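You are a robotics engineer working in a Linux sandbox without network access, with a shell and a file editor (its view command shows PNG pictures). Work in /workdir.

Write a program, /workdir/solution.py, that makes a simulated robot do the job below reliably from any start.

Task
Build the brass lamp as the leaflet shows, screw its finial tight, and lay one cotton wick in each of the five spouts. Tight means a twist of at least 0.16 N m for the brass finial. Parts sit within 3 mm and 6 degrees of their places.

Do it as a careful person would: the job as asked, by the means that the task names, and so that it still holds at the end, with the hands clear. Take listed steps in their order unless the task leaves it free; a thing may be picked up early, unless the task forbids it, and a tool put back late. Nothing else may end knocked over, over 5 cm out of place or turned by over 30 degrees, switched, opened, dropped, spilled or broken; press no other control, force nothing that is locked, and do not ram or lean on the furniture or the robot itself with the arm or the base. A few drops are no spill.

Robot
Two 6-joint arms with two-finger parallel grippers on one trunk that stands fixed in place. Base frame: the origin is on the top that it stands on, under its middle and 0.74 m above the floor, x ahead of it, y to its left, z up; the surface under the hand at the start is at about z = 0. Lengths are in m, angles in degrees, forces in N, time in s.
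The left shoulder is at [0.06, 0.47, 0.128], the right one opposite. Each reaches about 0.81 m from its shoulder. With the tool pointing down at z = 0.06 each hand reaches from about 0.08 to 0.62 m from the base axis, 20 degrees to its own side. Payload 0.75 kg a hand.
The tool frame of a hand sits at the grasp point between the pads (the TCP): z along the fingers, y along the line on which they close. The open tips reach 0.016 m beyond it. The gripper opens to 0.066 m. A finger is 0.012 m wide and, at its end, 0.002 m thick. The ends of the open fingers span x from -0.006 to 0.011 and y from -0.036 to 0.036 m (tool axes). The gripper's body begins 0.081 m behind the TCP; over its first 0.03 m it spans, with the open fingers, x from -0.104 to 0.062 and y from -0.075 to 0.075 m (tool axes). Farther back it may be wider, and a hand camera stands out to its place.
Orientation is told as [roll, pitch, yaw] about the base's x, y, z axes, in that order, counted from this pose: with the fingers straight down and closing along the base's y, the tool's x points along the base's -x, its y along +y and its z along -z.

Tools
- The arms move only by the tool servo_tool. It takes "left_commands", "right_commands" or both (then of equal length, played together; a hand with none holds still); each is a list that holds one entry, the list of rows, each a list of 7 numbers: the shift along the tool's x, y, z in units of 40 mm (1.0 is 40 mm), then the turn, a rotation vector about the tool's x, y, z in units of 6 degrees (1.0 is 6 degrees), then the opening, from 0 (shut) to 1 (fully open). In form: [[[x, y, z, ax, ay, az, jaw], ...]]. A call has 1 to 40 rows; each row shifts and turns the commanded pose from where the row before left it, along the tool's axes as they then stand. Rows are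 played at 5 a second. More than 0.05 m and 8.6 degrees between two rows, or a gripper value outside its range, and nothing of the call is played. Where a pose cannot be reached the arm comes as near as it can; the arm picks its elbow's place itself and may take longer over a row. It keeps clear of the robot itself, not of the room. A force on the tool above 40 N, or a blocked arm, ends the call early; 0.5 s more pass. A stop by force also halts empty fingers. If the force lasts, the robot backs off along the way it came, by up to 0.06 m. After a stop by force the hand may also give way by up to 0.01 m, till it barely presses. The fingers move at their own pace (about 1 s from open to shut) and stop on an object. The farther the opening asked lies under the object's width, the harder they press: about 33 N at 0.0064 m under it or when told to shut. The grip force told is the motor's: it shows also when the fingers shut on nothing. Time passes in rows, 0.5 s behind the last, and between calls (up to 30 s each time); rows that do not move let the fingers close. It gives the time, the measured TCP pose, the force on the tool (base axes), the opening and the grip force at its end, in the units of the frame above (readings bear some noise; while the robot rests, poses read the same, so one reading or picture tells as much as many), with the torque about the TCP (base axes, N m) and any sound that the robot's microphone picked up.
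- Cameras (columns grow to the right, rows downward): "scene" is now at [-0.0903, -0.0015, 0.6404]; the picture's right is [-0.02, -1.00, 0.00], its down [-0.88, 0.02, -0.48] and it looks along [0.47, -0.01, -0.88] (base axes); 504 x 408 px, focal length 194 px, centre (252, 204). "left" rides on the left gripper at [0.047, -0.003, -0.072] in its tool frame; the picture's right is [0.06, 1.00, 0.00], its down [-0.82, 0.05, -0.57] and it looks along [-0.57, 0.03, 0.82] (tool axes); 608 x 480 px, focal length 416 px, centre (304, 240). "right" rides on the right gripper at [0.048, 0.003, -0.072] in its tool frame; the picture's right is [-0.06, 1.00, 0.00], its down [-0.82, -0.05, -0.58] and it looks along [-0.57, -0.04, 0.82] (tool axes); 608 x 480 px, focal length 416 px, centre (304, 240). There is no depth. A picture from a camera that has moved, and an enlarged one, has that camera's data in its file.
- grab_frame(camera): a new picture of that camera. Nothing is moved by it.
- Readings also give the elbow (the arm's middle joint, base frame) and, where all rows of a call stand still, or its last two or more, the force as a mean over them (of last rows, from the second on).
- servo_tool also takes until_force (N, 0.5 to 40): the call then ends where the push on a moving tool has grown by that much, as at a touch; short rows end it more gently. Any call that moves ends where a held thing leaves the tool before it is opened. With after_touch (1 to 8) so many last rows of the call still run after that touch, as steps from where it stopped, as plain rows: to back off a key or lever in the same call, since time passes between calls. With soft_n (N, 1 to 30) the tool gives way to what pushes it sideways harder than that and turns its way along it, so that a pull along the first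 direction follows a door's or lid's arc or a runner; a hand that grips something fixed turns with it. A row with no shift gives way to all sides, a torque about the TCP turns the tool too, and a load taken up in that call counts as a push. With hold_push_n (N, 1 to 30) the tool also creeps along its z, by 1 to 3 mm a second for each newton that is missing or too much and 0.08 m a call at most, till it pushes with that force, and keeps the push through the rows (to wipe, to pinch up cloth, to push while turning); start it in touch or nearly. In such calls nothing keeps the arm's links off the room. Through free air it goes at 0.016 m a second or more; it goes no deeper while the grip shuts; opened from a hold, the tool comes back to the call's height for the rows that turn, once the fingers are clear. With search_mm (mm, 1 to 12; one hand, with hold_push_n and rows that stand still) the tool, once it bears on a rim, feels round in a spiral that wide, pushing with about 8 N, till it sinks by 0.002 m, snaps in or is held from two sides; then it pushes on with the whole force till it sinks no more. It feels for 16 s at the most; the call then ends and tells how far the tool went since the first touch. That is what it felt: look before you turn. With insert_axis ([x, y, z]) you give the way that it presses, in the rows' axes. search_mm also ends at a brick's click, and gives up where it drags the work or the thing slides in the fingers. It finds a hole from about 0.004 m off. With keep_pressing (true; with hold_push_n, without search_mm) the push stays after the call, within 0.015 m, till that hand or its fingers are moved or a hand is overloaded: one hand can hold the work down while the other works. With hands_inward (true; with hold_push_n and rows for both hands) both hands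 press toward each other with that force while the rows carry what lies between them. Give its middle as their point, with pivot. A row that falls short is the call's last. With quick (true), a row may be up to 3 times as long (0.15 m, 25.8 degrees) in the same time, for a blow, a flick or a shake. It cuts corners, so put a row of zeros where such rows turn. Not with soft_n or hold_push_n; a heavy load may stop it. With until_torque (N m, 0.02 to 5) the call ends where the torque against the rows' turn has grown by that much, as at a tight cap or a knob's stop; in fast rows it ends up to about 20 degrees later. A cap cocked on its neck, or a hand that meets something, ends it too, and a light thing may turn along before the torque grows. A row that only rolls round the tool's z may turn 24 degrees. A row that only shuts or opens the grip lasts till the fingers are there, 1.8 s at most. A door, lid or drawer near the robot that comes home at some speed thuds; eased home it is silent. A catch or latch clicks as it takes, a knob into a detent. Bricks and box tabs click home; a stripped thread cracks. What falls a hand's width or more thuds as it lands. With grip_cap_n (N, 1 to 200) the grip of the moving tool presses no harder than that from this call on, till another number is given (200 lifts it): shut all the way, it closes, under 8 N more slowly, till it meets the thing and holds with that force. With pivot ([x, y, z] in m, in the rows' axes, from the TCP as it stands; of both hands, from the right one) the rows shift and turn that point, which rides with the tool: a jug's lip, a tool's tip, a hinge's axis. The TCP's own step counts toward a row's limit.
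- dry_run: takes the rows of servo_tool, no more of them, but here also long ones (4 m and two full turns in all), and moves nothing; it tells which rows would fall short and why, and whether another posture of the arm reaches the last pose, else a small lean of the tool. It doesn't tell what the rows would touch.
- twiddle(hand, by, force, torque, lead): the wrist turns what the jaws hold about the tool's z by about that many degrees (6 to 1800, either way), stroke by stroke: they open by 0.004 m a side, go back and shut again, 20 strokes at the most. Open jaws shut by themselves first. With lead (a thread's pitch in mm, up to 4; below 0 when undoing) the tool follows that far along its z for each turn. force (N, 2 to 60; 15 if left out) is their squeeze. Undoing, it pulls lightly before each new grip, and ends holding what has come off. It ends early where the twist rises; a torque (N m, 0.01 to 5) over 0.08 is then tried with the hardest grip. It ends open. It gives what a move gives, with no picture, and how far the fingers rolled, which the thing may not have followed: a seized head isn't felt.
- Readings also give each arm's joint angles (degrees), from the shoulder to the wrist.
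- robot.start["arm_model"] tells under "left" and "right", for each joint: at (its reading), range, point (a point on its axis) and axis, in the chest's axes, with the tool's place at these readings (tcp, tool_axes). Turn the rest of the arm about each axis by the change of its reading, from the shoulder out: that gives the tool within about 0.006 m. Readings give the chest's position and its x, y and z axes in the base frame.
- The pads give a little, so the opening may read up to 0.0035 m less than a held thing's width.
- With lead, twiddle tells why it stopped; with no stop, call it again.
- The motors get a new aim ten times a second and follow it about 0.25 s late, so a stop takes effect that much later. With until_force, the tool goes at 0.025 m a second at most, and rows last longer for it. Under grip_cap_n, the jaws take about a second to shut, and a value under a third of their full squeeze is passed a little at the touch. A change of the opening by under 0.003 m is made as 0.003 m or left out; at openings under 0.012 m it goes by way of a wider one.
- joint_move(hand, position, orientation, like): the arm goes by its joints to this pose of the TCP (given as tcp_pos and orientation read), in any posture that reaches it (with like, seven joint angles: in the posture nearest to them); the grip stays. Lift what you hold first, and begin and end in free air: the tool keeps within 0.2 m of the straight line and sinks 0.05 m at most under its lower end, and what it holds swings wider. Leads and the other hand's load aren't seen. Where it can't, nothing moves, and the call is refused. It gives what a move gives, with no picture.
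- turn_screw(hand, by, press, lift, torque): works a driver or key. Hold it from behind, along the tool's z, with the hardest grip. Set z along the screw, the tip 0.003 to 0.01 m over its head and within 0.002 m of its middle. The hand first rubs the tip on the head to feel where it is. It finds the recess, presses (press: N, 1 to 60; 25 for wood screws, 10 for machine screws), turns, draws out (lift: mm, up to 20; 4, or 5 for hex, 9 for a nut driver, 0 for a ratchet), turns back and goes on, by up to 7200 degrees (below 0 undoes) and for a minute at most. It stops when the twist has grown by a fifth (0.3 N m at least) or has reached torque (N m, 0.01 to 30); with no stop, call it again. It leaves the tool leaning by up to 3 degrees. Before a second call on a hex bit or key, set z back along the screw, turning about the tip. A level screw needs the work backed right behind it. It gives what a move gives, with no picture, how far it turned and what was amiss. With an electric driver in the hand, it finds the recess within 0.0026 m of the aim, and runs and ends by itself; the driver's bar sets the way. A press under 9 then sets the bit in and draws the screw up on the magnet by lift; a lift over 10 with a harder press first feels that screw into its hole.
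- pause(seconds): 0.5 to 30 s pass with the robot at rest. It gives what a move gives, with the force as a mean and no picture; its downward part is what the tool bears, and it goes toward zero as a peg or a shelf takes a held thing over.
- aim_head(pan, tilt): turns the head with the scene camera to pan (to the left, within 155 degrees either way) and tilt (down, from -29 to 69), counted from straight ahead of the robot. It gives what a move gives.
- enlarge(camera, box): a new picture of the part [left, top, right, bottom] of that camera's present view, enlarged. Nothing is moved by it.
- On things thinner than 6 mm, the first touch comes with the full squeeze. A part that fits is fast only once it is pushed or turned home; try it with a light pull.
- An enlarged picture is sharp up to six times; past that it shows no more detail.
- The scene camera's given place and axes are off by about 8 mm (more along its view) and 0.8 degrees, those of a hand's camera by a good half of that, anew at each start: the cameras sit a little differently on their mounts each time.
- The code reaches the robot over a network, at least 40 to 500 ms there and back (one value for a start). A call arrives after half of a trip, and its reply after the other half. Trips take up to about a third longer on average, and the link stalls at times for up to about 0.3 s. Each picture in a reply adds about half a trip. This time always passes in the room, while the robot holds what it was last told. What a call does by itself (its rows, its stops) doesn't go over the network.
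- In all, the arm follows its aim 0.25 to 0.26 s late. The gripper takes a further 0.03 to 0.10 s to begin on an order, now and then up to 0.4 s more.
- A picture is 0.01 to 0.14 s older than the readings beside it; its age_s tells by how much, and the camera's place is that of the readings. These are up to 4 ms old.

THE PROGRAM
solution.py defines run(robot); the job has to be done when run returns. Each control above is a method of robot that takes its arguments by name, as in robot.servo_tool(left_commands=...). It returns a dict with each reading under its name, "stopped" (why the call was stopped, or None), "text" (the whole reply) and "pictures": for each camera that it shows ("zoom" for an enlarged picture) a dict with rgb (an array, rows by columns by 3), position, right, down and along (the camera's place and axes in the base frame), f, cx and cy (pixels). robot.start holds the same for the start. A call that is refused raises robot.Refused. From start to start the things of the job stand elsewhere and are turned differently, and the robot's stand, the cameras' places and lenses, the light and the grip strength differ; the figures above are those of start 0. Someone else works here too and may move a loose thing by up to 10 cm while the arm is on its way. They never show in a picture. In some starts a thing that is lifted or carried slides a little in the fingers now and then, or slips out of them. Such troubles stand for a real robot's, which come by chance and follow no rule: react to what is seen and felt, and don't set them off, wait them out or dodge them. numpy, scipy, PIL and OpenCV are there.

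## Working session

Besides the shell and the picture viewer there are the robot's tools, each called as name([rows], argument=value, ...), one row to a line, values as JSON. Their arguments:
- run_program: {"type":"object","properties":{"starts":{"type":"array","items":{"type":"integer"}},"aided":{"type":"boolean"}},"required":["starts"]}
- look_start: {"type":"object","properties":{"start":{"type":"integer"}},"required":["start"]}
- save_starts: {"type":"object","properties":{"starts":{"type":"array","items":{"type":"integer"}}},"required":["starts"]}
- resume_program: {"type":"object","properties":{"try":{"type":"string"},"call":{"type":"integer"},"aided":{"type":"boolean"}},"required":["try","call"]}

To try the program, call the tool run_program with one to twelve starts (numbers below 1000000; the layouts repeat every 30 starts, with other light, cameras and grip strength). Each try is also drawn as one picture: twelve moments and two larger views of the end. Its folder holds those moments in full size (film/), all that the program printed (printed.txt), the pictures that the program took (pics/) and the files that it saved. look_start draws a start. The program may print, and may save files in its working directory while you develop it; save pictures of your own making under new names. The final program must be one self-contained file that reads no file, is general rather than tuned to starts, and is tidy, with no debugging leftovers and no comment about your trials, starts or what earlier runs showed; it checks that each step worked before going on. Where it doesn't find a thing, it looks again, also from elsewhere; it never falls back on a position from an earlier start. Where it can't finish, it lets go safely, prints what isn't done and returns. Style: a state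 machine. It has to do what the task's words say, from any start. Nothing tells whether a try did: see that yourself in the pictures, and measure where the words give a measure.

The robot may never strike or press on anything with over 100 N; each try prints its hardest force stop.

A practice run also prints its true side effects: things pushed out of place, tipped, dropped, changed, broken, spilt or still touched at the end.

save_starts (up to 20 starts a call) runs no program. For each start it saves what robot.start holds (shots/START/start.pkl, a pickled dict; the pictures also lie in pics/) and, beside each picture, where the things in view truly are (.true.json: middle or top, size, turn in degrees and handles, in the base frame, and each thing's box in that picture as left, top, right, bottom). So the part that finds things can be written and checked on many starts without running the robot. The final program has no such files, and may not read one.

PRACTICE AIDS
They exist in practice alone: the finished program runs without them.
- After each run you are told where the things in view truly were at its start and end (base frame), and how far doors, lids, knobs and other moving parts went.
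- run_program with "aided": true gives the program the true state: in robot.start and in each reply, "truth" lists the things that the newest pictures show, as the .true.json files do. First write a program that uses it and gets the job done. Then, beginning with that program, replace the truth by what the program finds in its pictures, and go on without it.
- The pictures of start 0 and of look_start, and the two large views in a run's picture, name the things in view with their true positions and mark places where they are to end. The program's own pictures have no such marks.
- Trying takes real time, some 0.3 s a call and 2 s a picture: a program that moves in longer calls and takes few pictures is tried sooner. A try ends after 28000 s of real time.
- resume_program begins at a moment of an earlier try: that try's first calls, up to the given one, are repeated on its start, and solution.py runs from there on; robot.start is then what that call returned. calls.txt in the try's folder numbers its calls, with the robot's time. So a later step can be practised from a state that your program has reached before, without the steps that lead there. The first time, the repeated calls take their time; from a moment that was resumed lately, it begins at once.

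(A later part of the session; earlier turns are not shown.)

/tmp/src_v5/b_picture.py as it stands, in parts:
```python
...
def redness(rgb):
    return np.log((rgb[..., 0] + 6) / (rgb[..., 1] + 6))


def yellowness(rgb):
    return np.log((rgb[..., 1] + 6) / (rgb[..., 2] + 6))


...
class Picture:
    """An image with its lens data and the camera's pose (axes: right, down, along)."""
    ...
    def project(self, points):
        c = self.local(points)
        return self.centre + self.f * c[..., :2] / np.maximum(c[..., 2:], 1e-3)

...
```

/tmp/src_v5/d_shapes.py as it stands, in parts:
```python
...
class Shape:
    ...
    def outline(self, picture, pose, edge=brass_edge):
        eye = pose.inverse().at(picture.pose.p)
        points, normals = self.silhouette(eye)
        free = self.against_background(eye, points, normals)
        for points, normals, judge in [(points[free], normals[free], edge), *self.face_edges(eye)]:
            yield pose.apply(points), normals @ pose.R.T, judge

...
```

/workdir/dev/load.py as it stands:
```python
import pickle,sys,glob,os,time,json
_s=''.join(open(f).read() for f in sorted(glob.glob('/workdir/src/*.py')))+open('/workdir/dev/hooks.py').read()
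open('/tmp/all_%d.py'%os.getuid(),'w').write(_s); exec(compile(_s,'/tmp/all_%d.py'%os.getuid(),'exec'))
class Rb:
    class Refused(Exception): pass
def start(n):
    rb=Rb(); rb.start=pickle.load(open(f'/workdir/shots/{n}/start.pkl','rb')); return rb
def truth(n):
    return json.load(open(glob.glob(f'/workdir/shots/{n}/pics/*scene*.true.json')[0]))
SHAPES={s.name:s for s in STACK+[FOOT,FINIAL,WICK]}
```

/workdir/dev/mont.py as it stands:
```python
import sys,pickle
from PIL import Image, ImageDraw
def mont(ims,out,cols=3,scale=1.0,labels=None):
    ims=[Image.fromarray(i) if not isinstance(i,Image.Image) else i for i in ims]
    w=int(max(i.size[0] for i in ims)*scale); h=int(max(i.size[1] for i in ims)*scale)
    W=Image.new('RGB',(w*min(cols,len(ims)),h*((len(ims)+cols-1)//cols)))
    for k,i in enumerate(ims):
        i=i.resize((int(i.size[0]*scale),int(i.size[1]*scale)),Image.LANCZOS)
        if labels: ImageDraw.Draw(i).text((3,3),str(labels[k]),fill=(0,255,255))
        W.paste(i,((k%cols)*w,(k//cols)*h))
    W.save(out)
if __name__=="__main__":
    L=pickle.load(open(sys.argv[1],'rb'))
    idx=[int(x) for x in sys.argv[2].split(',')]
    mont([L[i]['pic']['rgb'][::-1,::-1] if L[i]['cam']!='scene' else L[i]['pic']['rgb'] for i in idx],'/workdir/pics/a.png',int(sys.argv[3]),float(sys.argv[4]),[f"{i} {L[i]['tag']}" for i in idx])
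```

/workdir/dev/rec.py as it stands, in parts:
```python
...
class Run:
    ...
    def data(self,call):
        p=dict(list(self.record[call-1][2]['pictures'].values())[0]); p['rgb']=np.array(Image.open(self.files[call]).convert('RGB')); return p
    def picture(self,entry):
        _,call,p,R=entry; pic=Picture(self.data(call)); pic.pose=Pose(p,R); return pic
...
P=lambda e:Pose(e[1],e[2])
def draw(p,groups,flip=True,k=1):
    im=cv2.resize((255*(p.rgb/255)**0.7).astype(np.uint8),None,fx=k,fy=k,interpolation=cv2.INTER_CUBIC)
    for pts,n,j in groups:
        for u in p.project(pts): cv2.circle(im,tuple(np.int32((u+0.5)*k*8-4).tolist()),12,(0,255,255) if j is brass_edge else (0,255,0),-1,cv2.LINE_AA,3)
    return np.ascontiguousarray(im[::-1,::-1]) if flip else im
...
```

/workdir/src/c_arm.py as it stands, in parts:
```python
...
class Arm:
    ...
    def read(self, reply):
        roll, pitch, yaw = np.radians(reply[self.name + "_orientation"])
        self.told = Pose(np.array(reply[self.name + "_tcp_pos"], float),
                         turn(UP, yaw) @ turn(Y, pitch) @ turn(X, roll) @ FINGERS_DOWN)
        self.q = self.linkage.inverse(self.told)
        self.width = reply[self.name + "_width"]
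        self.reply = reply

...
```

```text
truly, at the end (base frame, m): brass lamp foot middle [0.277, 0.077, 0.12], turned 90.0 degrees; brass bell piece middle [0.277, 0.077, 0.06], turned 163.0 degrees; brass large collar middle [0.277, 0.077, 0.082], turned 29.0 degrees; brass vase piece middle [0.277, 0.076, 0.11], turned -10.0 degrees; brass small collar middle [0.277, 0.077, 0.138], turned 102.0 degrees; brass flared piece middle [0.277, 0.077, 0.176], turned 169.0 degrees; brass top sleeve middle [0.277, 0.077, 0.209], turned 34.0 degrees; brass oil dish middle [0.282, 0.076, 0.201], turned -14.0 degrees; cotton wick middle [0.167, -0.027, 0.023], turned 0.0 degrees; cotton wick middle [0.167, -0.062, 0.023], turned 0.0 degrees; cotton wick middle [0.167, -0.097, 0.023], turned 0.0 degrees; cotton wick middle [0.167, -0.132, 0.023], turned 0.0 degrees; cotton wick middle [0.167, -0.167, 0.023], turned 0.0 degrees; brass finial middle [0.18, 0.2, 0.043], turned 158.0 degrees; orange t-shirt middle [0.53, -0.351, 0.036], its own corners (two of the hem, then the upper outer ends) [[0.609, -0.347, 0.005], [0.537, -0.355, 0.005], [0.481, -0.253, 0.005], [0.585, -0.428, 0.005]], the middle of its top edge [0.446, -0.328, 0.009], 20% lying open; laundry tub middle [0.533, -0.342, 0.035], turned -90.0 degrees
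-174.     23.2 ] 90.00 0.00
[447   936] STATE calibrate_arms
[447   936] STATE choose
[447   936] plan finial start_finial left 20.50 tilt 0.00 goal [ 0.  0. 11.] [-66.   0. 129.  -3.  49.  72.] [-60.  19.  59.  -3. 100.  -0.]
[447   936] STATE pick
[449   952] close look 0.65 [0.24 1.5  0.44] [0.13 0.09 1.21]
[451   956]      settle [ 0.41 -0.16  2.07]
[452   957]      settle [ 0.79 -0.24  0.54]
[453   958] closed 23.10 23.60 26.60
[455   960] in hand 0.72 0.72 93 [-1.01  0.12  1.6 ] [-0.31  0.42 -0.  ] 23.10
[455   960] STATE start_finial
[457   966] in hand 0.69 0.69 92 [0.07 0.01 0.  ] [-0.25 -0.05  0.  ] 23.10
[458   968]      settle [ 0.81  0.18 -0.34]
[459   968]   sight left sup 0.54 n 75 rod 0.00 0.000 miss -0.73 (model -0.71) lean 0.2 (0.1) dz 0.0 [-0.88 -0.47]
Setback: the right hand finds no place to watch the rod from
[459   968] STATE recover
[460   970] STATE put_back
[465   982] STATE recover
[467   985] STATE survey
[471   993] foot again 0.72 62 [-0.05  0.24 -0.09]
[471   993]    foot [274.17  69.81  28.  ] 0.00 0.00
[471   993]    finial [177.77 192.54  43.02] 0.29 0.91
[471   993]    wick [163.06 -34.24  23.2 ] 90.00 0.00
[471   993]    wick [162.91 -69.17  23.2 ] 90.00 0.00
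[471   993]    wick [ 162.65 -104.08   23.2 ] 90.00 0.00
[471   993]    wick [ 162.32 -139.09   23.2 ] 90.00 0.00
[471   993]    wick [ 162.12 -173.99   23.2 ] 90.00 0.00
[471   993] STATE calibrate_arms
[471   993] STATE choose
[471   993] plan finial start_finial left 24.68 tilt 0.00 goal [ 0.  0. 11.] [ -65.    0.  129.   -3.   49. -128.] [-60.  19.  60.  -3. 100.  -0.]
[471   993] STATE pick
[473  1006] close look 0.83 [-0.32  0.01  0.48] [ 0.19 -0.16 -0.59]
[475  1010]      settle [-1.35 -0.47 -1.21]
[476  1012]      settle [ 0.53 -1.68  0.41]
[477  1013]      settle [-0.04  0.3  -0.  ]
[478  1014] closed 23.30 23.60 26.90
[480  1016] in hand 0.68 0.68 94 [-0.14  0.52  0.98] [-0.35 -0.08 -0.  ] 23.30
[480  1016] STATE start_finial
[482  1024] in hand 0.67 0.66 94 [ 0.13 -0.12  0.85] [-0.17  0.92 -0.  ] 23.30
[483  1026]      settle [ 0.41 -1.92 -0.28]
[484  1026]   sight left sup 0.54 n 83 rod 0.00 0.000 miss 1.11 (model 0.89) lean -0.1 (0.1) dz -1.0 [-0.87 -0.5 ]
Setback: the right hand finds no place to watch the rod from
[484  1026] STATE recover
[485  1028] STATE put_back
[490  1042] STATE recover
[492  1044] STATE finish
Not done: the finial isn't on the lamp; the finial wasn't felt to be tight; 5 of the spouts have no wick in place.
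[494  1049] STATE end

start 73: the program ran to its end; ended at 661 s after 291 calls; force stops 0; side effects: none; picture: runs/018_start73/film.png
truly, at the start (base frame, m): brass lamp foot middle [0.327, 0.028, 0.12], turned 90.0 degrees; brass bell piece middle [0.388, 0.3, 0.028], turned 125.0 degrees; brass large collar middle [0.18, 0.163, 0.018], turned -108.0 degrees; brass vase piece middle [0.395, 0.144, 0.035], turned 34.0 degrees; brass small collar middle [0.214, 0.279, 0.018], turned 87.0 degrees; brass stem bead middle [0.302, 0.253, 0.022], turned 90.0 degrees; brass flared piece middle [0.302, 0.166, 0.025], turned 90.0 degrees; brass top sleeve middle [0.139, 0.075, 0.011], turned -94.0 degrees; brass oil dish middle [0.355, -0.156, 0.025], turned -80.0 degrees; cotton wick middle [0.217, -0.112, 0.023], turned 0.0 degrees; cotton wick middle [0.217, -0.217, 0.023], turned 0.0 degrees; brass finial middle [0.2, 0.017, 0.024], turned 153.0 degrees; red work board middle [0.302, 0.028, 0.01], turned -90.0 degrees; brass lamp leaflet middle [0.554, 0.05, 0.133], turned -90.0 degrees; orange t-shirt middle [0.58, -0.401, 0.036], its own corners (two of the hem, then the upper outer ends) [[0.659, -0.396, 0.005], [0.587, -0.405, 0.005], [0.531, -0.303, 0.005], [0.635, -0.478, 0.005]], the middle of its top edge [0.496, -0.378, 0.009], 20% lying open; laundry tub middle [0.583, -0.392, 0.035], turned -90.0 degrees
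truly, at the end (base frame, m): brass lamp foot middle [0.327, 0.028, 0.12], turned 90.0 degrees; brass bell piece middle [0.327, 0.028, 0.06], turned 75.0 degrees; brass large collar middle [0.327, 0.027, 0.082], turned -111.0 degrees; brass vase piece middle [0.328, 0.027, 0.11], turned 24.0 degrees; brass small collar middle [0.327, 0.027, 0.138], turned 45.0 degrees; brass stem bead middle [0.327, 0.027, 0.153], turned 69.0 degrees; brass flared piece middle [0.326, 0.027, 0.176], turned 83.0 degrees; brass top sleeve middle [0.139, 0.075, 0.011], turned -94.0 degrees; brass oil dish middle [0.327, 0.023, 0.201], turned -80.0 degrees; cotton wick middle [0.217, -0.112, 0.023], turned 0.0 degrees; cotton wick middle [0.217, -0.217, 0.023], turned 0.0 degrees; brass finial middle [0.2, 0.017, 0.024], turned 153.0 degrees; orange t-shirt middle [0.58, -0.401, 0.036], its own corners (two of the hem, then the upper outer ends) [[0.659, -0.396, 0.005], [0.587, -0.405, 0.005], [0.531, -0.303, 0.005], [0.635, -0.478, 0.005]], the middle of its top edge [0.496, -0.378, 0.009], 20% lying open; laundry tub middle [0.583, -0.392, 0.035], turned -90.0 degrees; shallow tiffin tin middle [0.332, -0.672, 0.023], turned 90.0 degrees; shallow tiffin tin middle [0.187, -0.672, 0.023], turned 90.0 degrees
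wick [ 235.86 -137.83   23.2 ] 90.00 0.00
[265   585]    wick [ 235.8  -172.61   23.2 ] 90.00 0.00
[265   585]    wick [ 235.93 -207.42   23.2 ] 90.00 0.00
[265   585] STATE calibrate_arms
[265   585] STATE choose
[265   585] plan top sleeve thread left 10.01 tilt 50.00 goal [0. 0. 1.] [-85.  46.  69.  14. 105.   7.] [-65.   4. 100.  35.  37. -49.]
[265   585] STATE pick
[267   594] close look 0.25 [-0.1   1.14 -2.42] [ 0.5  -0.06  1.48]
Setback: the top sleeve isn't seen where it was
[267   594] STATE recover
[270   599] STATE survey
[275   607] foot again 0.74 63 [-0.01 -0.   -0.07]
[275   607]    foot [345.65  37.89  28.  ] 0.00 0.00
[275   607]    top sleeve [156.66  83.59  11.59] 89.73 0.93
[275   607]    finial [218.44  26.42  23.56] 90.50 0.78
[275   607]    wick [235.56 -67.95  23.2 ] 90.00 0.00
[275   607]    wick [ 235.68 -102.79   23.2 ] 90.00 0.00
[275   607]    wick [ 235.77 -137.82   23.2 ] 90.00 0.00
[275   607]    wick [ 235.85 -172.6    23.2 ] 90.00 0.00
[275   607]    wick [ 235.93 -207.42   23.2 ] 90.00 0.00
[275   607] STATE calibrate_arms
[275   607] STATE choose
[275   607] plan top sleeve thread right 12.62 tilt 50.00 goal [0. 0. 1.] [  84.   27.  106.  -48.   14. -134.] [ 54.  13.  89.  36.  38. -45.]
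[275   607] STATE pick
[277   619] close look 0.25 [ 0.14  1.   -1.74] [ 0.43 -0.05  2.27]
Setback: the top sleeve isn't seen where it was
[277   619] STATE recover
[280   624] STATE survey
[284   633] foot again 0.74 63 [-0.01  0.01 -0.06]
[284   633]    foot [345.64  37.9   28.  ] 0.00 0.00
[284   633]    top sleeve [156.74  83.59  11.54] 90.17 0.93
[284   633]    finial [218.44  26.42  23.56] 90.51 0.78
[284   633]    wick [235.56 -67.95  23.2 ] 90.00 0.00
[284   633]    wick [ 235.69 -102.79   23.2 ] 90.00 0.00
[284   633]    wick [ 235.81 -137.81   23.2 ] 90.00 0.00
[284   633]    wick [ 235.85 -172.61   23.2 ] 90.00 0.00
[284   633]    wick [ 235.93 -207.42   23.2 ] 90.00 0.00
[284   633] STATE calibrate_arms
[284   633] STATE choose
[284   633] plan top sleeve thread right 13.73 tilt 60.00 goal [0. 0. 1.] [  85.   29.   97.  -22.   28. -160.] [ 46.  18.  87.  65.  52. -84.]
[284   633] STATE pick
[286   645] close look 0.23 [-0.53  0.73  0.7 ] [-0.35  0.05  0.65]
Setback: the top sleeve isn't seen where it was
[286   645] STATE recover
[289   650] STATE finish
Not done: the top sleeve isn't on the lamp; the finial isn't on the lamp; the finial wasn't felt to be tight; 5 of the spouts have no wick in place.
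[291   661] STATE end

start 82: the program ran to its end; ended at 895 s after 459 calls; force stops 0; side effects: none; picture: runs/018_start82/film.png
truly, at the start (base frame, m): brass lamp foot middle [0.329, 0.102, 0.12], turned 95.0 degrees; brass bell piece middle [0.414, 0.355, 0.028], turned 177.0 degrees; brass large collar middle [0.258, 0.217, 0.018], turned 90.0 degrees; brass vase piece middle [0.439, 0.257, 0.035], turned 26.0 degrees; brass small collar middle [0.275, 0.354, 0.018], turned -111.0 degrees; brass stem bead middle [0.335, 0.328, 0.022], turned -46.0 degrees; brass flared piece middle [0.348, 0.215, 0.025], turned 90.0 degrees; brass top sleeve middle [0.173, -0.017, 0.009], turned -121.0 degrees; brass oil dish middle [0.401, -0.107, 0.025], turned -80.0 degrees; cotton wick middle [0.263, -0.028, 0.023], turned 0.0 degrees; cotton wick middle [0.263, -0.063, 0.023], turned 0.0 degrees; cotton wick middle [0.263, -0.098, 0.023], turned 0.0 degrees; cotton wick middle [0.263, -0.133, 0.023], turned 0.0 degrees; cotton wick middle [0.263, -0.168, 0.023], turned 0.0 degrees; brass finial middle [0.192, 0.117, 0.015], turned -76.0 degrees; red work board middle [0.348, 0.077, 0.01], turned -90.0 degrees
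truly, at the end (base frame, m): brass lamp foot middle [0.329, 0.103, 0.12], turned 95.0 degrees; brass bell piece middle [0.329, 0.102, 0.06], turned 138.0 degrees; brass large collar middle [0.329, 0.102, 0.082], turned 139.0 degrees; brass vase piece middle [0.328, 0.103, 0.11], turned -4.0 degrees; brass small collar middle [0.328, 0.102, 0.138], turned -162.0 degrees; brass top sleeve middle [0.329, 0.102, 0.209], turned -107.0 degrees; brass oil dish middle [0.333, 0.102, 0.201], turned 4.0 degrees; cotton wick middle [0.263, -0.028, 0.023], turned 0.0 degrees; cotton wick middle [0.263, -0.063, 0.023], turned 0.0 degrees; cotton wick middle [0.263, -0.098, 0.023], turned 0.0 degrees; cotton wick middle [0.263, -0.133, 0.023], turned 0.0 degrees; cotton wick middle [0.263, -0.168, 0.023], turned 0.0 degrees; brass finial middle [0.249, 0.226, 0.043], turned 76.0 degrees; shallow tiffin tin middle [0.382, -0.622, 0.023], turned 90.0 degrees; orange t-shirt middle [0.63, -0.351, 0.036], its own corners (two of the hem, then the upper outer ends) [[0.709, -0.347, 0.005], [0.637, -0.355, 0.005], [0.581, -0.253, 0.005], [0.685, -0.428, 0.005]], the middle of its top edge [0.546, -0.328, 0.009], 20% lying open; shallow tiffin tin middle [0.237, -0.622, 0.023], turned 90.0 degrees
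 wick [251.6  -94.48  23.2 ] 90.00 0.00
[414   802]    wick [ 251.19 -129.48   23.2 ] 90.00 0.00
[414   802]    wick [ 250.99 -164.36   23.2 ] 90.00 0.00
[414   802] STATE calibrate_arms
[414   802] STATE choose
[414   802] plan finial start_finial left 12.56 tilt 0.00 goal [ 0.  0. 11.] [-52.   3. 126.  -0.  49. -94.] [-54.  20.  57.  -1. 100.  -0.]
[414   802] STATE pick
[416   814] close look 0.68 [-1.54  0.    0.63] [-0.32  0.17 -1.84]
[418   818]      settle [-0.48 -0.05  0.01]
[419   819] closed 22.70 23.60 26.90
[421   821] in hand 0.66 0.67 91 [-0.66 -0.06  1.81] [-0.06  1.48  0.01] 22.70
[421   821] STATE start_finial
[423   828] in hand 0.48 0.48 90 [-0.26  0.84  0.25] [-0.55  0.23  0.02] 22.70
[424   829]      settle [-0.88  0.98  2.02]
[425   829]   sight left sup 0.51 n 68 rod 0.00 0.000 miss -0.05 (model -0.10) lean 0.1 (0.2) dz 0.5 [-0.84 -0.54]
Setback: the right hand finds no place to watch the rod from
[425   829] STATE recover
[426   831] STATE put_back
[431   844] STATE recover
[433   846] STATE survey
[438   851] foot again 0.71 63 [ 0.05  0.04 -0.09]
[438   851]    foot [318.76 105.68  28.  ] 0.00 0.00
[438   851]    finial [240.93 229.    42.97] 0.42 0.92
[438   851]    wick [251.93 -24.5   23.2 ] 90.00 0.00
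[438   851]    wick [251.79 -59.48  23.2 ] 90.00 0.00
[438   851]    wick [251.6  -94.45  23.2 ] 90.00 0.00
[438   851]    wick [ 251.19 -129.46   23.2 ] 90.00 0.00
[438   851]    wick [ 250.97 -164.33   23.2 ] 90.00 0.00
[438   851] STATE calibrate_arms
[438   851] STATE choose
[438   851] plan finial start_finial left 16.59 tilt 0.00 goal [ 0.  0. 11.] [ -52.    3.  127.   -0.   49. -104.] [-54.  20.  57.  -1. 100.  -0.]
[438   851] STATE pick
[440   857] close look 0.76 [-1.77  0.28  0.91] [-0.37  0.18 -1.64]
[442   861]      settle [-0.42  1.27 -0.17]
[443   862] closed 23.20 23.60 26.90
[445   864] in hand 0.70 0.69 94 [-0.51  0.34  1.42] [-0.38  1.12  0.  ] 23.20
[445   864] STATE start_finial
[447   871] in hand 0.51 0.52 95 [ 0.24 -0.06 -0.19] [ 0.05 -0.38 -0.  ] 23.20
[448   872]      settle [-0.51  0.32  1.49]
[449   872]   sight left sup 0.53 n 76 rod 0.00 0.000 miss -0.02 (model -0.02) lean 0.2 (0.2) dz 1.0 [-0.84 -0.54]
Setback: the right hand finds no place to watch the rod from
[449   872] STATE recover
[450   875] STATE put_back
[455   888] STATE recover
[457   890] STATE finish
Not done: the finial isn't on the lamp; the finial wasn't felt to be tight; 5 of the spouts have no wick in place.
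[459   895] STATE end
```

```bash
cd /workdir; for d in runs/018_*; do echo "== $d"; grep -nE "Setback|TEXT|Traceback|nowhere" $d/printed.txt | cut -c1-260; done; grep -nE "close look|plan top sleeve|top sleeve \[" runs/018_start73/printed.txt | tail -22 | cut -c1-200
```

```text
== runs/018_start53
416:Setback: the wick doesn't get into its spout
== runs/018_start54
71:Setback: the large collar isn't seen where it was
167:Setback: the small collar and the rod aren't seen well enough
303:Setback: the top sleeve and the rod aren't seen well enough
361:[372   812]    TEXT servo_tool ['stopped in row 2 (left hand): the force on the tool passed its limit at 40 N (the readings are from after the stop); the commanded pose is now the measured one']
362:Setback: the left arm was stopped: stopped in row 2 (left hand): the force on the tool passed its limit at 40 N (the readings are from after the stop); the commanded pose is now the measured one
== runs/018_start55
153:Setback: the stem bead isn't in the fingers as it should be
403:Setback: the wick isn't seen where it was
== runs/018_start56
190:Setback: the oil dish isn't seen where it was
== runs/018_start58
126:[135   276]    TEXT servo_tool ['stopped in row 5 (left hand): the held thing left the tool; the commanded pose is now the measured one']
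127:Setback: the left arm was stopped: stopped in row 5 (left hand): the held thing left the tool; the commanded pose is now the measured one
261:Setback: the finial isn't seen where it was
277:Setback: the left arm was stopped: out of reach
293:Setback: the left arm was stopped: out of reach
== runs/018_start59
151:Setback: the stem bead isn't seen where it was
== runs/018_start61
98:Setback: the vase piece isn't seen where it was
302:Setback: the finial and the rod aren't seen well enough
331:Setback: the finial and the rod aren't seen well enough
356:Setback: the right hand finds no place to watch the rod from
381:Setback: the right hand finds no place to watch the rod from
407:Setback: the right hand finds no place to watch the rod from
433:Setback: the right hand finds no place to watch the rod from
460:Setback: the right hand finds no place to watch the rod from
== runs/018_start69
== runs/018_start72
== runs/018_start73
223:Setback: the top sleeve isn't seen where it was
240:Setback: the top sleeve isn't seen where it was
257:Setback: the top sleeve isn't seen where it was
274:Setback: the top sleeve isn't seen where it was
291:Setback: the top sleeve isn't seen where it was
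308:Setback: the top sleeve isn't seen where it was
325:Setback: the top sleeve isn't seen where it was
== runs/018_start79
131:[141   285]    TEXT servo_tool ['stopped in row 5 (left hand): the held thing left the tool; the commanded pose is now the measured one']
132:Setback: the left arm was stopped: stopped in row 5 (left hand): the held thing left the tool; the commanded pose is now the measured one
234:Setback: the oil dish and the rod aren't seen well enough
== runs/018_start82
73:Setback: the large collar isn't seen where it was
100:[ 92   194]    TEXT servo_tool ['heard: thud', 'stopped in row 8 (left hand): the held thing left the tool; the commanded pose is now the measured one']
101:Setback: the left arm was stopped: stopped in row 8 (left hand): the held thing left the tool; the commanded pose is now the measured one
125:Setback: the large collar isn't seen where it was
321:Setback: the left arm was stopped: out of reach
339:[318   608]    TEXT servo_tool ['stopped in row 5 (left hand): the held thing left the tool; the commanded pose is now the measured one']
340:Setback: the left arm was stopped: stopped in row 5 (left hand): the held thing left the tool; the commanded pose is now the measured one
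375:Setback: the right hand finds no place to watch the rod from
400:Setback: the right hand finds no place to watch the rod from
425:Setback: the right hand finds no place to watch the rod from
450:Setback: the right hand finds no place to watch the rod from
475:Setback: the right hand finds no place to watch the rod from
180:[183   400] close look 1.11 [-0.69 -0.33 -2.13] [-0.28  0.36 -0.4 ]
201:[206   447] close look 0.85 [-0.05 -0.27  0.24] [-0.05 -0.25  0.36]
220:[229   494] plan top sleeve thread left 2.16 tilt 60.00 goal [0. 0. 1.] [-85.  38.  79.  13.  93.   6.] [-78.  33.  62.  57.  97. -99.]
222:[231   502] close look 0.28 [-0.87  0.72  0.44] [-0.31  0.04  1.37]
228:[238   513]    top sleeve [156.71  83.6   11.54] 90.17 0.93
237:[238   513] plan top sleeve thread right 5.11 tilt 60.00 goal [0. 0. 1.] [  85.   29.   97.  -21.   28. -160.] [ 46.  18.  87.  65.  52. -84.]
239:[240   526] close look 0.15 [-0.24  0.14  1.25] [-0.63  0.1  -0.94]
245:[247   540]    top sleeve [156.66  83.59  11.59] 89.73 0.93
254:[247   540] plan top sleeve thread left 6.00 tilt 50.00 goal [0. 0. 1.] [-85.  46.  69.  14. 105.   6.] [-65.   4. 100.  35.  37. -49.]
256:[249   548] close look 0.25 [ 0.15  0.81 -2.32] [ 0.57 -0.07  1.55]
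262:[256   558]    top sleeve [156.67  83.59  11.59] 89.73 0.93
271:[256   558] plan top sleeve thread right 9.09 tilt 60.00 goal [0. 0. 1.] [  85.   29.   97.  -21.   28. -160.] [ 46.  18.  87.  65.  52. -84.]
273:[258   571] close look 0.15 [-0.32  0.03  0.88] [-0.82  0.12 -0.55]
279:[265   585]    top sleeve [156.73  83.6   11.54] 90.17 0.93
288:[265   585] plan top sleeve thread left 10.01 tilt 50.00 goal [0. 0. 1.] [-85.  46.  69.  14. 105.   7.] [-65.   4. 100.  35.  37. -49.]
290:[267   594] close look 0.25 [-0.1   1.14 -2.42] [ 0.5  -0.06  1.48]
296:[275   607]    top sleeve [156.66  83.59  11.59] 89.73 0.93
305:[275   607] plan top sleeve thread right 12.62 tilt 50.00 goal [0. 0. 1.] [  84.   27.  106.  -48.   14. -134.] [ 54.  13.  89.  36.  38. -45.]
307:[277   619] close look 0.25 [ 0.14  1.   -1.74] [ 0.43 -0.05  2.27]
313:[284   633]    top sleeve [156.74  83.59  11.54] 90.17 0.93
322:[284   633] plan top sleeve thread right 13.73 tilt 60.00 goal [0. 0. 1.] [  85.   29.   97.  -22.   28. -160.] [ 46.  18.  87.  65.  52. -84.]
324:[286   645] close look 0.23 [-0.53  0.73  0.7 ] [-0.35  0.05  0.65]
```

```bash
cd /workdir; p(){ echo "== $1 $2"; sed -n "$2p" runs/018_start$1/printed.txt | cut -c1-230; }; p 54 66,90; p 54 155,168; p 54 292,303; p 54 345,375
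```

```text
== 54 66,90
[ 73   158] seated 0.69 91 [ 1.68  1.   -0.64]
[ 73   158] STATE choose
[ 73   158] plan large collar thread right 1.43 tilt 55.00 goal [0. 0. 1.] [  75.   38.   77.   28.   73. -108.] [  46.   29.   92.   59.   67. -115.]
[ 73   158] STATE pick
[ 76   169] close look 0.02 [-1.85  6.55  0.74] [ 0.01  0.01 10.75]
Setback: the large collar isn't seen where it was
[ 76   169] STATE recover
[ 78   172] STATE survey
[ 82   179] foot again 0.76 76 [-0.08  0.05 -0.11]
[ 82   179]    foot [277.72 -39.96  28.  ] 0.00 0.00
[ 82   179]    oil dish [ 305.27 -220.29   24.48] 0.31 0.99
[ 82   179]    vase piece [321.1   66.08  34.42] 0.15 1.05
[ 82   179]    stem bead [253.09 155.89  21.89] 0.12 1.03
[ 82   179]    flared piece [253.02  98.11  24.47] 0.06 0.97
[ 82   179]    small collar [192.08 157.1   17.48] 0.07 0.96
[ 82   179]    top sleeve [164.97 -88.65  20.83] 0.06 0.95
[ 82   179]    large collar [50.9  40.63  5.4 ] 0.03 0.87
[ 82   179]    finial [190.07 102.56  23.59] 90.49 0.77
[ 82   179]    wick [ 167.75 -215.1    23.2 ] 90.00 0.00
[ 82   179]    wick [ 167.76 -179.96   23.2 ] 90.00 0.00
[ 82   179]    wick [ 167.85 -144.86   23.2 ] 90.00 0.00
[ 82   179]    wick [ 167.61 -285.44   23.2 ] 90.00 0.00
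[ 82   179]    wick [ 167.74 -250.22   23.2 ] 90.00 0.00
[ 82   179] STATE calibrate_arms
[ 82   179] STATE choose
== 54 155,168
[154   342]      settle [-1.79 -0.91  0.53]
[155   343]      settle [-0.94  0.12  0.22]
[156   345] closed 38.40 40.00 19.80
[158   347] in hand 0.87 0.86 100 [1.06 0.42 0.37] [-0.08  0.45  0.04] 38.40
[158   347] STATE thread
[160   352] in hand 0.84 0.84 98 [0.8  0.12 0.1 ] [ 0.25  0.07 -0.15] 38.40
[161   354]      settle [0.05 0.04 1.42]
[162   354]   sight left sup 0.82 n 98 rod -2.30 0.261 miss 1.92 (model -0.38) lean -0.2 (-0.2) dz 0.0 [-0.96  0.28]
[164   358]   sight right sup 0.12 n 64 rod 0.20 0.261 miss -3.00 (model -1.48) lean 1.8 (0.1) dz -3.0 [ 0.12 -0.99]
[166   370]   sight right sup 0.08 n 62 rod -0.90 0.287 miss 3.56 (model -0.11) lean -4.7 (0.1) dz -4.4 [0.67 0.74]
[167   370]   sight right sup 0.13 n 62 rod -0.90 0.285 miss 2.27 (model -0.11) lean -7.8 (0.1) dz -0.6 [0.67 0.75]
[169   380]   sight right sup 0.16 n 68 rod -0.20 0.275 miss -8.01 (model -1.88) lean 6.2 (0.2) dz -2.0 [ 0.45 -0.89]
Setback: the small collar and the rod aren't seen well enough
[169   380] STATE recover
== 54 292,303
[302   646]      settle [-0.24  0.3   0.12]
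[303   648] closed 22.10 23.00 20.00
[305   650] in hand 0.55 0.55 82 [-0.12 -1.09  0.26] [ 0.26 -0.17  0.05] 22.10
[305   650] STATE thread
[307   658] in hand 0.31 0.18 76 [ 1.89 -1.71 -0.35] [3.95 1.06 0.71] 22.10
[308   660]      settle [0.72 0.98 0.61]
[309   660]   sight right sup 0.23 n 77 rod 0.00 0.000 miss 2.84 (model 0.72) lean -8.3 (-0.4) dz -7.6 [-0.07  1.  ]
[311   666]   sight left sup 0.10 n 46 rod 0.60 0.228 miss -4.76 (model -1.01) lean 25.4 (-0.1) dz 2.0 [-0.79  0.62]
[313   672]   sight left sup 0.09 n 40 rod 1.70 0.227 miss -5.93 (model -2.12) lean 3.6 (0.4) dz 0.2 [-0.85 -0.53]
[315   676]   sight left sup 0.18 n 46 rod -0.10 0.282 miss 1.39 (model -1.61) lean 0.5 (0.1) dz -1.9 [-0.95  0.3 ]
[317   679]   sight left sup 0.33 n 26 rod 0.30 0.236 miss 2.20 (model -2.09) lean 1.6 (0.3) dz 3.9 [-0.98 -0.2 ]
Setback: the top sleeve and the rod aren't seen well enough
== 54 345,375
[363   778]    foot [279.1  -43.36  28.  ] 0.00 0.00
[363   778]    finial [190.32 102.18  23.59] 90.49 0.81
[363   778]    wick [ 167.86 -215.51   23.2 ] 90.00 0.00
[363   778]    wick [ 167.86 -180.35   23.2 ] 90.00 0.00
[363   778]    wick [ 167.95 -145.23   23.2 ] 90.00 0.00
[363   778]    wick [ 167.83 -285.85   23.2 ] 90.00 0.00
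[363   778]    wick [ 168.06 -250.64   23.2 ] 90.00 0.00
[363   778] STATE calibrate_arms
[363   778] STATE choose
[363   778] plan finial set_down left 4.32 tilt 60.00 goal [  23.61 -177.26 -206.  ] [ -59.    3.  135.  -57.   23. -117.] [-79.  55.  55.  63.  35. -88.]
[363   778] STATE pick
[365   787] close look 0.73 [ 1.15 -0.5   1.88] [0.22 0.03 1.26]
[367   791]      settle [ 0.9  -0.38  0.1 ]
[368   792] closed 22.80 23.60 19.90
[370   794] in hand 0.67 0.68 109 [ 0.84 -0.42 -1.86] [-0.12  1.04  0.21] 22.80
[370   794] STATE set_down
[372   812]    TEXT servo_tool ['stopped in row 2 (left hand): the force on the tool passed its limit at 40 N (the readings are from after the stop); the commanded pose is now the measured one']
Setback: the left arm was stopped: stopped in row 2 (left hand): the force on the tool passed its limit at 40 N (the readings are from after the stop); the commanded pose is now the measured one
[372   812] STATE recover
[374   814] STATE put_back
[378   831] STATE recover
[380   833] STATE survey
[385   840] foot again 0.72 64 [-0.03  0.02 -0.11]
[385   840]    foot [279.08 -43.34  28.  ] 0.00 0.00
[385   840]    finial [192.15 103.2   23.5 ] 90.65 0.80
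[385   840]    wick [ 167.85 -215.5    23.2 ] 90.00 0.00
[385   840]    wick [ 167.81 -180.36   23.2 ] 90.00 0.00
[385   840]    wick [ 167.95 -145.23   23.2 ] 90.00 0.00
[385   840]    wick [ 167.84 -285.84   23.2 ] 90.00 0.00
[385   840]    wick [ 167.98 -250.61   23.2 ] 90.00 0.00
[385   840] STATE calibrate_arms
```

```bash
cd /workdir; python dev/rec.py 018_start73 231,240,249,286 2 0.8
```

```text
(no output)
```

View /workdir/pics/a.png

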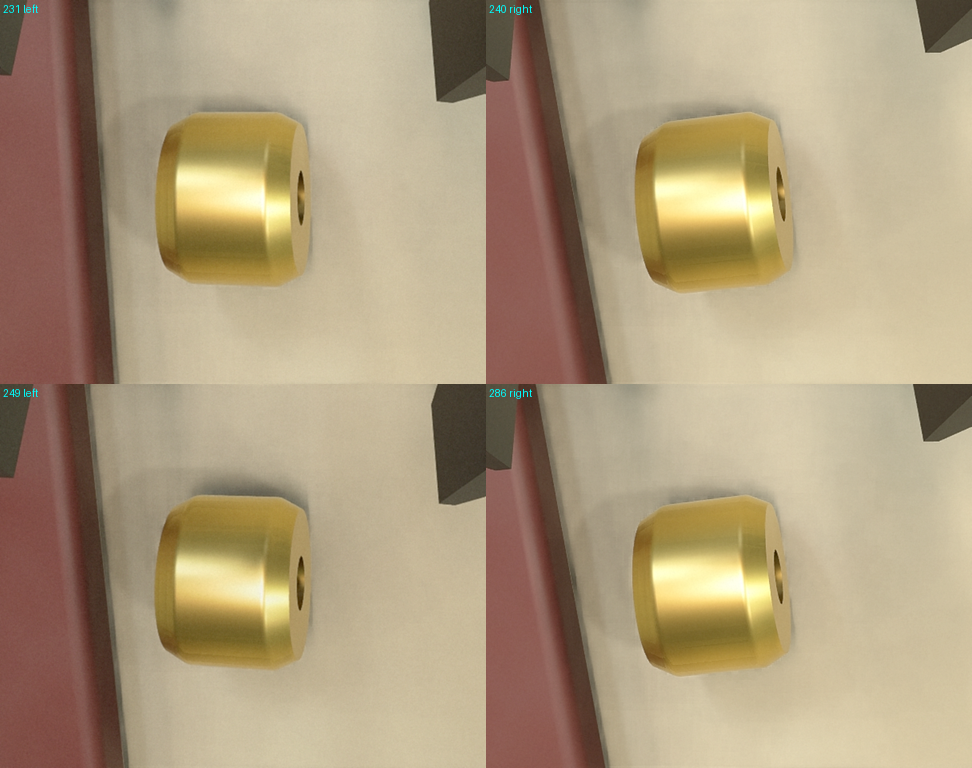

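```bash
cd /workdir; cat > dev/t58.py <<'EOF'
exec(open('/workdir/dev/rec.py').read().split("if __name__")[0])
r=Run('018_start73')
for c in (231,240):
    p=Picture(r.data(c)); h,w=p.rgb.shape[:2]
    for name,(x,y) in dict(table=(0.25,0.25),table2=(0.3,0.7),shadow=(0.5,0.725),board=(0.95,0.3),brass=(0.5,0.35)).items():
        v=p.rgb[int(y*h)-3:int(y*h)+3,int(x*w)-3:int(x*w)+3].mean((0,1)); print(c,name,v,'red %.2f yel %.2f'%(redness(v),yellowness(v)))
def stats(rgb):
    red,yel=redness(rgb),yellowness(rgb)
    pale=(rgb[...,1]>70)&(rgb.max(-1)<250)&(red<0.25)&(red>-0.1)&(yel<0.55)&(yel>0.02)
    board=(red>0.35)&(yel<0.4)&(rgb[...,0]>40)
    f=lambda m:'%3.0f%% r%.2f y%.2f g%3.0f'%(100*m.mean(),np.median(red[m]),np.median(yel[m]),np.median(rgb[...,1][m])) if m.sum()>200 else ' '*22
    return f(pale)+' | '+f(board)
for d in sorted(glob.glob('/workdir/runs/01[678]*')):
    r=Run(os.path.basename(d))
    if r.start: print(os.path.basename(d).ljust(12),' || '.join(stats(Picture(r.start['pictures'][c]).rgb) for c in('scene','left','right')))
EOF
python dev/t58.py
```

```text
231 table [187.19 170.42 133.5 ] red 0.09 yel 0.23
231 table2 [192.18 178.03 145.14] red 0.07 yel 0.20
231 shadow [129.98 120.08  96.88] red 0.08 yel 0.20
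231 board [111.74  64.16  56.9 ] red 0.52 yel 0.11
231 brass [94.62 77.93 23.84] red 0.18 yel 1.03
240 table [194.3  175.74 136.29] red 0.10 yel 0.24
240 table2 [199.72 184.47 148.6 ] red 0.08 yel 0.21
240 shadow [151.46 139.6  112.83] red 0.08 yel 0.20
240 board [117.6   66.55  58.15] red 0.53 yel 0.12
240 brass [99.54 81.63 25.53] red 0.19 yel 1.02
016_start0    59% r0.05 y0.19 g156 |   4% r0.50 y0.14 g 65 ||  64% r0.03 y0.14 g120 |   7% r0.50 y0.12 g 42 ||  55% r0.06 y0.15 g153 |  13% r0.51 y0.13 g 53
016_start1    52% r0.04 y0.19 g152 |   6% r0.52 y0.13 g 50 ||  51% r0.05 y0.24 g137 |  19% r0.55 y0.18 g 41 ||  48% r0.05 y0.15 g187 |  14% r0.50 y0.14 g 65
016_start13   47% r0.05 y0.21 g145 |   4% r0.53 y0.17 g 49 ||  40% r0.05 y0.17 g191 |  21% r0.55 y0.17 g 51 ||  41% r0.06 y0.18 g180 |  15% r0.56 y0.17 g 48
016_start14   63% r0.05 y0.20 g134 |   3% r0.53 y0.15 g 52 ||  44% r0.03 y0.15 g140 |  21% r0.53 y0.14 g 35 ||  42% r0.05 y0.19 g165 |  18% r0.54 y0.13 g 44
016_start18   67% r0.06 y0.22 g141 |   4% r0.54 y0.17 g 55 ||  43% r-0.02 y0.21 g129 |                        ||  45% r0.05 y0.20 g183 |  13% r0.48 y0.12 g 60
016_start2    61% r0.05 y0.22 g146 |   4% r0.56 y0.18 g 48 ||  45% r0.07 y0.27 g173 |  19% r0.58 y0.21 g 50 ||  30% r0.05 y0.19 g159 |  24% r0.48 y0.14 g 47
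016_start22   63% r0.06 y0.20 g133 |   4% r0.55 y0.16 g 50 ||  45% r0.05 y0.28 g144 |  22% r0.53 y0.18 g 51 ||  35% r0.04 y0.16 g217 |  20% r0.52 y0.14 g 62
016_start27   54% r0.04 y0.21 g147 |   5% r0.52 y0.14 g 51 ||  54% r0.01 y0.23 g123 |   8% r0.45 y0.11 g 50 ||  31% r0.09 y0.17 g204 |  17% r0.57 y0.16 g 55
016_start3    57% r0.10 y0.23 g117 |   4% r0.61 y0.20 g 43 ||  41% r0.06 y0.23 g152 |  22% r0.58 y0.17 g 39 ||  38% r0.08 y0.20 g197 |  13% r0.54 y0.15 g 58
016_start4    53% r0.05 y0.21 g133 |   4% r0.55 y0.18 g 46 ||  74% r0.04 y0.21 g117 |   0% r0.57 y0.19 g 36 ||  50% r0.05 y0.25 g146 |  16% r0.51 y0.17 g 48
016_start5    63% r0.06 y0.21 g143 |   5% r0.56 y0.16 g 52 ||  35% r0.02 y0.14 g185 |  25% r0.53 y0.13 g 47 ||  31% r0.04 y0.14 g204 |  24% r0.45 y0.09 g 67
016_start7    68% r0.07 y0.23 g142 |   4% r0.58 y0.19 g 50 ||  39% r0.05 y0.17 g165 |  22% r0.56 y0.17 g 42 ||  37% r0.07 y0.23 g177 |  16% r0.55 y0.15 g 53
017_start36   60% r0.06 y0.20 g133 |   5% r0.54 y0.15 g 47 ||  61% r0.06 y0.25 g159 |  12% r0.52 y0.14 g 55 ||  43% r0.06 y0.13 g182 |  17% r0.56 y0.12 g 45
017_start38   62% r0.06 y0.22 g127 |   4% r0.54 y0.17 g 48 ||  76% r0.06 y0.25 g121 |                        ||  50% r0.07 y0.20 g131 |  13% r0.55 y0.18 g 38
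017_start39   51% r0.04 y0.18 g144 |   4% r0.53 y0.13 g 52 ||  42% r0.02 y0.14 g168 |  25% r0.53 y0.13 g 39 ||  36% r0.06 y0.20 g168 |  19% r0.54 y0.13 g 47
017_start40   53% r0.05 y0.20 g131 |   3% r0.55 y0.18 g 48 ||  54% r0.06 y0.26 g142 |  18% r0.51 y0.16 g 56 ||  42% r0.05 y0.19 g177 |  16% r0.56 y0.16 g 46
017_start41   47% r0.05 y0.20 g132 |   4% r0.58 y0.18 g 41 ||  38% r0.08 y0.27 g145 |  24% r0.59 y0.22 g 40 ||  34% r0.06 y0.20 g192 |  19% r0.49 y0.16 g 58
017_start42   50% r0.05 y0.18 g129 |   3% r0.55 y0.15 g 45 ||  38% r0.05 y0.16 g160 |  26% r0.57 y0.17 g 41 ||  39% r0.12 y0.25 g156 |  15% r0.55 y0.17 g 47
017_start45   57% r0.05 y0.17 g132 |   3% r0.55 y0.13 g 47 ||  37% r0.04 y0.14 g176 |  24% r0.56 y0.13 g 41 ||  34% r0.06 y0.17 g159 |  22% r0.48 y0.10 g 50
017_start46   60% r0.07 y0.19 g131 |   4% r0.55 y0.15 g 46 ||  53% r0.05 y0.15 g158 |  19% r0.54 y0.16 g 41 ||  52% r0.08 y0.22 g170 |  13% r0.55 y0.16 g 57
017_start47   46% r-0.00 y0.17 g169 |   5% r0.49 y0.10 g 52 ||  41% r0.01 y0.14 g151 |  23% r0.51 y0.14 g 37 ||  47% r0.04 y0.18 g168 |  11% r0.50 y0.16 g 55
017_start49   48% r0.04 y0.17 g142 |   3% r0.54 y0.11 g 47 ||  35% r0.02 y0.12 g162 |  27% r0.54 y0.11 g 39 ||  40% r0.01 y0.15 g171 |  13% r0.44 y0.06 g 51
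017_start50   47% r0.02 y0.19 g155 |   5% r0.49 y0.12 g 50 ||  49% r0.02 y0.13 g154 |  21% r0.49 y0.12 g 50 ||  48% r0.05 y0.19 g184 |  14% r0.53 y0.15 g 56
017_start51   47% r0.03 y0.18 g151 |   4% r0.51 y0.13 g 52 ||  34% r0.06 y0.16 g168 |  34% r0.54 y0.15 g 49 ||  42% r0.08 y0.22 g179 |  11% r0.53 y0.15 g 53
018_start53   52% r0.04 y0.17 g156 |   4% r0.52 y0.11 g 54 ||  47% r0.06 y0.23 g157 |  19% r0.55 y0.14 g 50 ||  34% r0.12 y0.23 g188 |  20% r0.53 y0.14 g 60
018_start54   50% r0.05 y0.19 g134 |   6% r0.54 y0.13 g 43 ||  45% r0.06 y0.16 g156 |  20% r0.57 y0.15 g 38 ||  47% r0.06 y0.19 g162 |  12% r0.51 y0.12 g 52
018_start55   60% r0.06 y0.22 g131 |   4% r0.54 y0.18 g 51 ||  64% r0.08 y0.28 g133 |   9% r0.54 y0.18 g 53 ||  54% r0.04 y0.16 g157 |  15% r0.50 y0.16 g 49
018_start56   56% r0.07 y0.24 g156 |   5% r0.58 y0.20 g 57 ||  34% r0.01 y0.13 g191 |  30% r0.51 y0.13 g 49 ||  41% r0.06 y0.22 g201 |  16% r0.47 y0.13 g 68
018_start58   51% r0.04 y0.19 g138 |   4% r0.51 y0.14 g 54 ||  48% r0.02 y0.19 g137 |  18% r0.49 y0.11 g 48 ||  47% r0.06 y0.19 g183 |  13% r0.51 y0.15 g 60
018_start59   48% r0.02 y0.18 g138 |   4% r0.49 y0.11 g 54 ||  57% r0.05 y0.19 g164 |  16% r0.51 y0.13 g 59 ||  55% r0.03 y0.19 g160 |   9% r0.47 y0.12 g 62
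018_start61   52% r0.05 y0.22 g139 |   6% r0.53 y0.16 g 46 ||  47% r-0.00 y0.24 g138 |  12% r0.43 y0.11 g 55 ||  42% r0.05 y0.15 g194 |  14% r0.50 y0.13 g 54
018_start69   52% r0.04 y0.20 g149 |   4% r0.52 y0.15 g 54 ||  48% r0.02 y0.13 g179 |  24% r0.51 y0.13 g 48 ||  40% r0.07 y0.23 g196 |  18% r0.52 y0.17 g 60
018_start72   56% r0.06 y0.23 g131 |   5% r0.56 y0.18 g 44 ||  38% r-0.02 y0.13 g202 |  25% r0.48 y0.12 g 54 ||  36% r0.05 y0.18 g181 |  15% r0.49 y0.11 g 54
018_start73   51% r0.04 y0.20 g150 |   4% r0.52 y0.16 g 53 ||  45% r0.05 y0.16 g168 |  21% r0.57 y0.15 g 40 ||  42% r0.07 y0.20 g194 |  14% r0.53 y0.14 g 59
018_start79   48% r0.04 y0.19 g155 |   5% r0.54 y0.13 g 46 ||  42% r0.04 y0.24 g133 |  22% r0.53 y0.14 g 42 ||  37% r0.05 y0.18 g196 |  15% r0.49 y0.10 g 57
018_start82   61% r0.05 y0.20 g132 |   5% r0.58 y0.15 g 42 ||  58% r0.04 y0.27 g113 |  15% r0.47 y0.13 g 46 ||  30% r0.06 y0.14 g164 |  26% r0.51 y0.10 g 46
```

```bash
cd /workdir; cat > dev/t59.py <<'EOF'
exec(open('/workdir/dev/rec.py').read().split("if __name__")[0])
ims=[];labels=[]
for spec in sys.argv[1:]:
    tag,calls=spec.split(':'); r=Run(tag)
    for c in map(int,calls.split(',')):
        for k in r.kept:
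            if k.get('kind') in('sight','load','seated','finial') and k['picture'][1]==c:
                p=r.picture(k['picture']); sh=SHAPES[k['shape']]
                im=draw(p,list(sh.outline(p,P(k['pose']))),flip=False)
                for pts,n,j in sh.outline(p,P(k['fit'])):
                    for u in p.project(pts): cv2.circle(im,tuple(np.int32(u).tolist()),2,(255,0,255),-1)
                ims.append(np.ascontiguousarray(im[::-1,::-1])); labels.append('%s %d'%(tag[-2:],c))
mont(ims,'/workdir/pics/a.png',4,0.62,labels)
EOF
python dev/t59.py 018_start54:164,166,169,307,309,311,313,315; grep -n calibrated runs/018_start{54,61,79}/printed.txt | cut -c1-260
```

```text
runs/018_start54/printed.txt:28:[ 24    47] calibrated left [2.36 0.89 1.99 4.   4.55 3.32 1.77] [-0.52  0.67  0.18  3.68  2.57  3.7 ] [  9.82 -21.06   0.91] [-0.39 -0.49 -0.52] [ 1.78 -3.49 -2.36]
runs/018_start54/printed.txt:36:[ 39    91] calibrated right [2.1  4.21 1.39 1.79 0.93 2.12 3.5 ] [-0.35  0.06  0.2   2.    2.13  0.43] [  7.53 -20.86   1.29] [-0.06 -0.05 -0.35] [-4.82 -4.37  5.08]
runs/018_start61/printed.txt:28:[ 23    48] calibrated left [0.98 1.46 0.65 2.33 2.81 1.55 1.25] [-0.67  0.28  0.35  2.71  0.81  1.21] [ 4.33 -8.13 -0.06] [ 0.28 -0.39 -0.67] [ 0.23  1.52 -2.64]
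runs/018_start61/printed.txt:36:[ 39    87] calibrated right [1.12 5.23 1.16 3.36 0.67 0.83 1.71] [-0.94  0.06 -0.08  4.36  1.67 -2.16] [-1.7  -8.85 -0.78] [ 0.36 -0.07 -0.94] [ 2.5  -2.23 -5.75]
runs/018_start79/printed.txt:28:[ 23    46] calibrated left [1.38 0.98 1.11 1.09 1.08 1.54 1.48] [ 0.08  0.28 -0.07  0.4  -0.2   4.73] [ 2.39 -1.96  1.12] [-0.06  0.04  0.08] [ 3.54 -0.2  -0.07]
runs/018_start79/printed.txt:36:[ 38    89] calibrated right [0.35 0.58 0.43 1.24 0.7  0.9  0.54] [ 0.16  0.82 -0.01 -1.1   1.04  6.83] [10.5  -0.7   2.39] [ 0.15 -0.56  0.16] [4.6  2.75 1.44]
```

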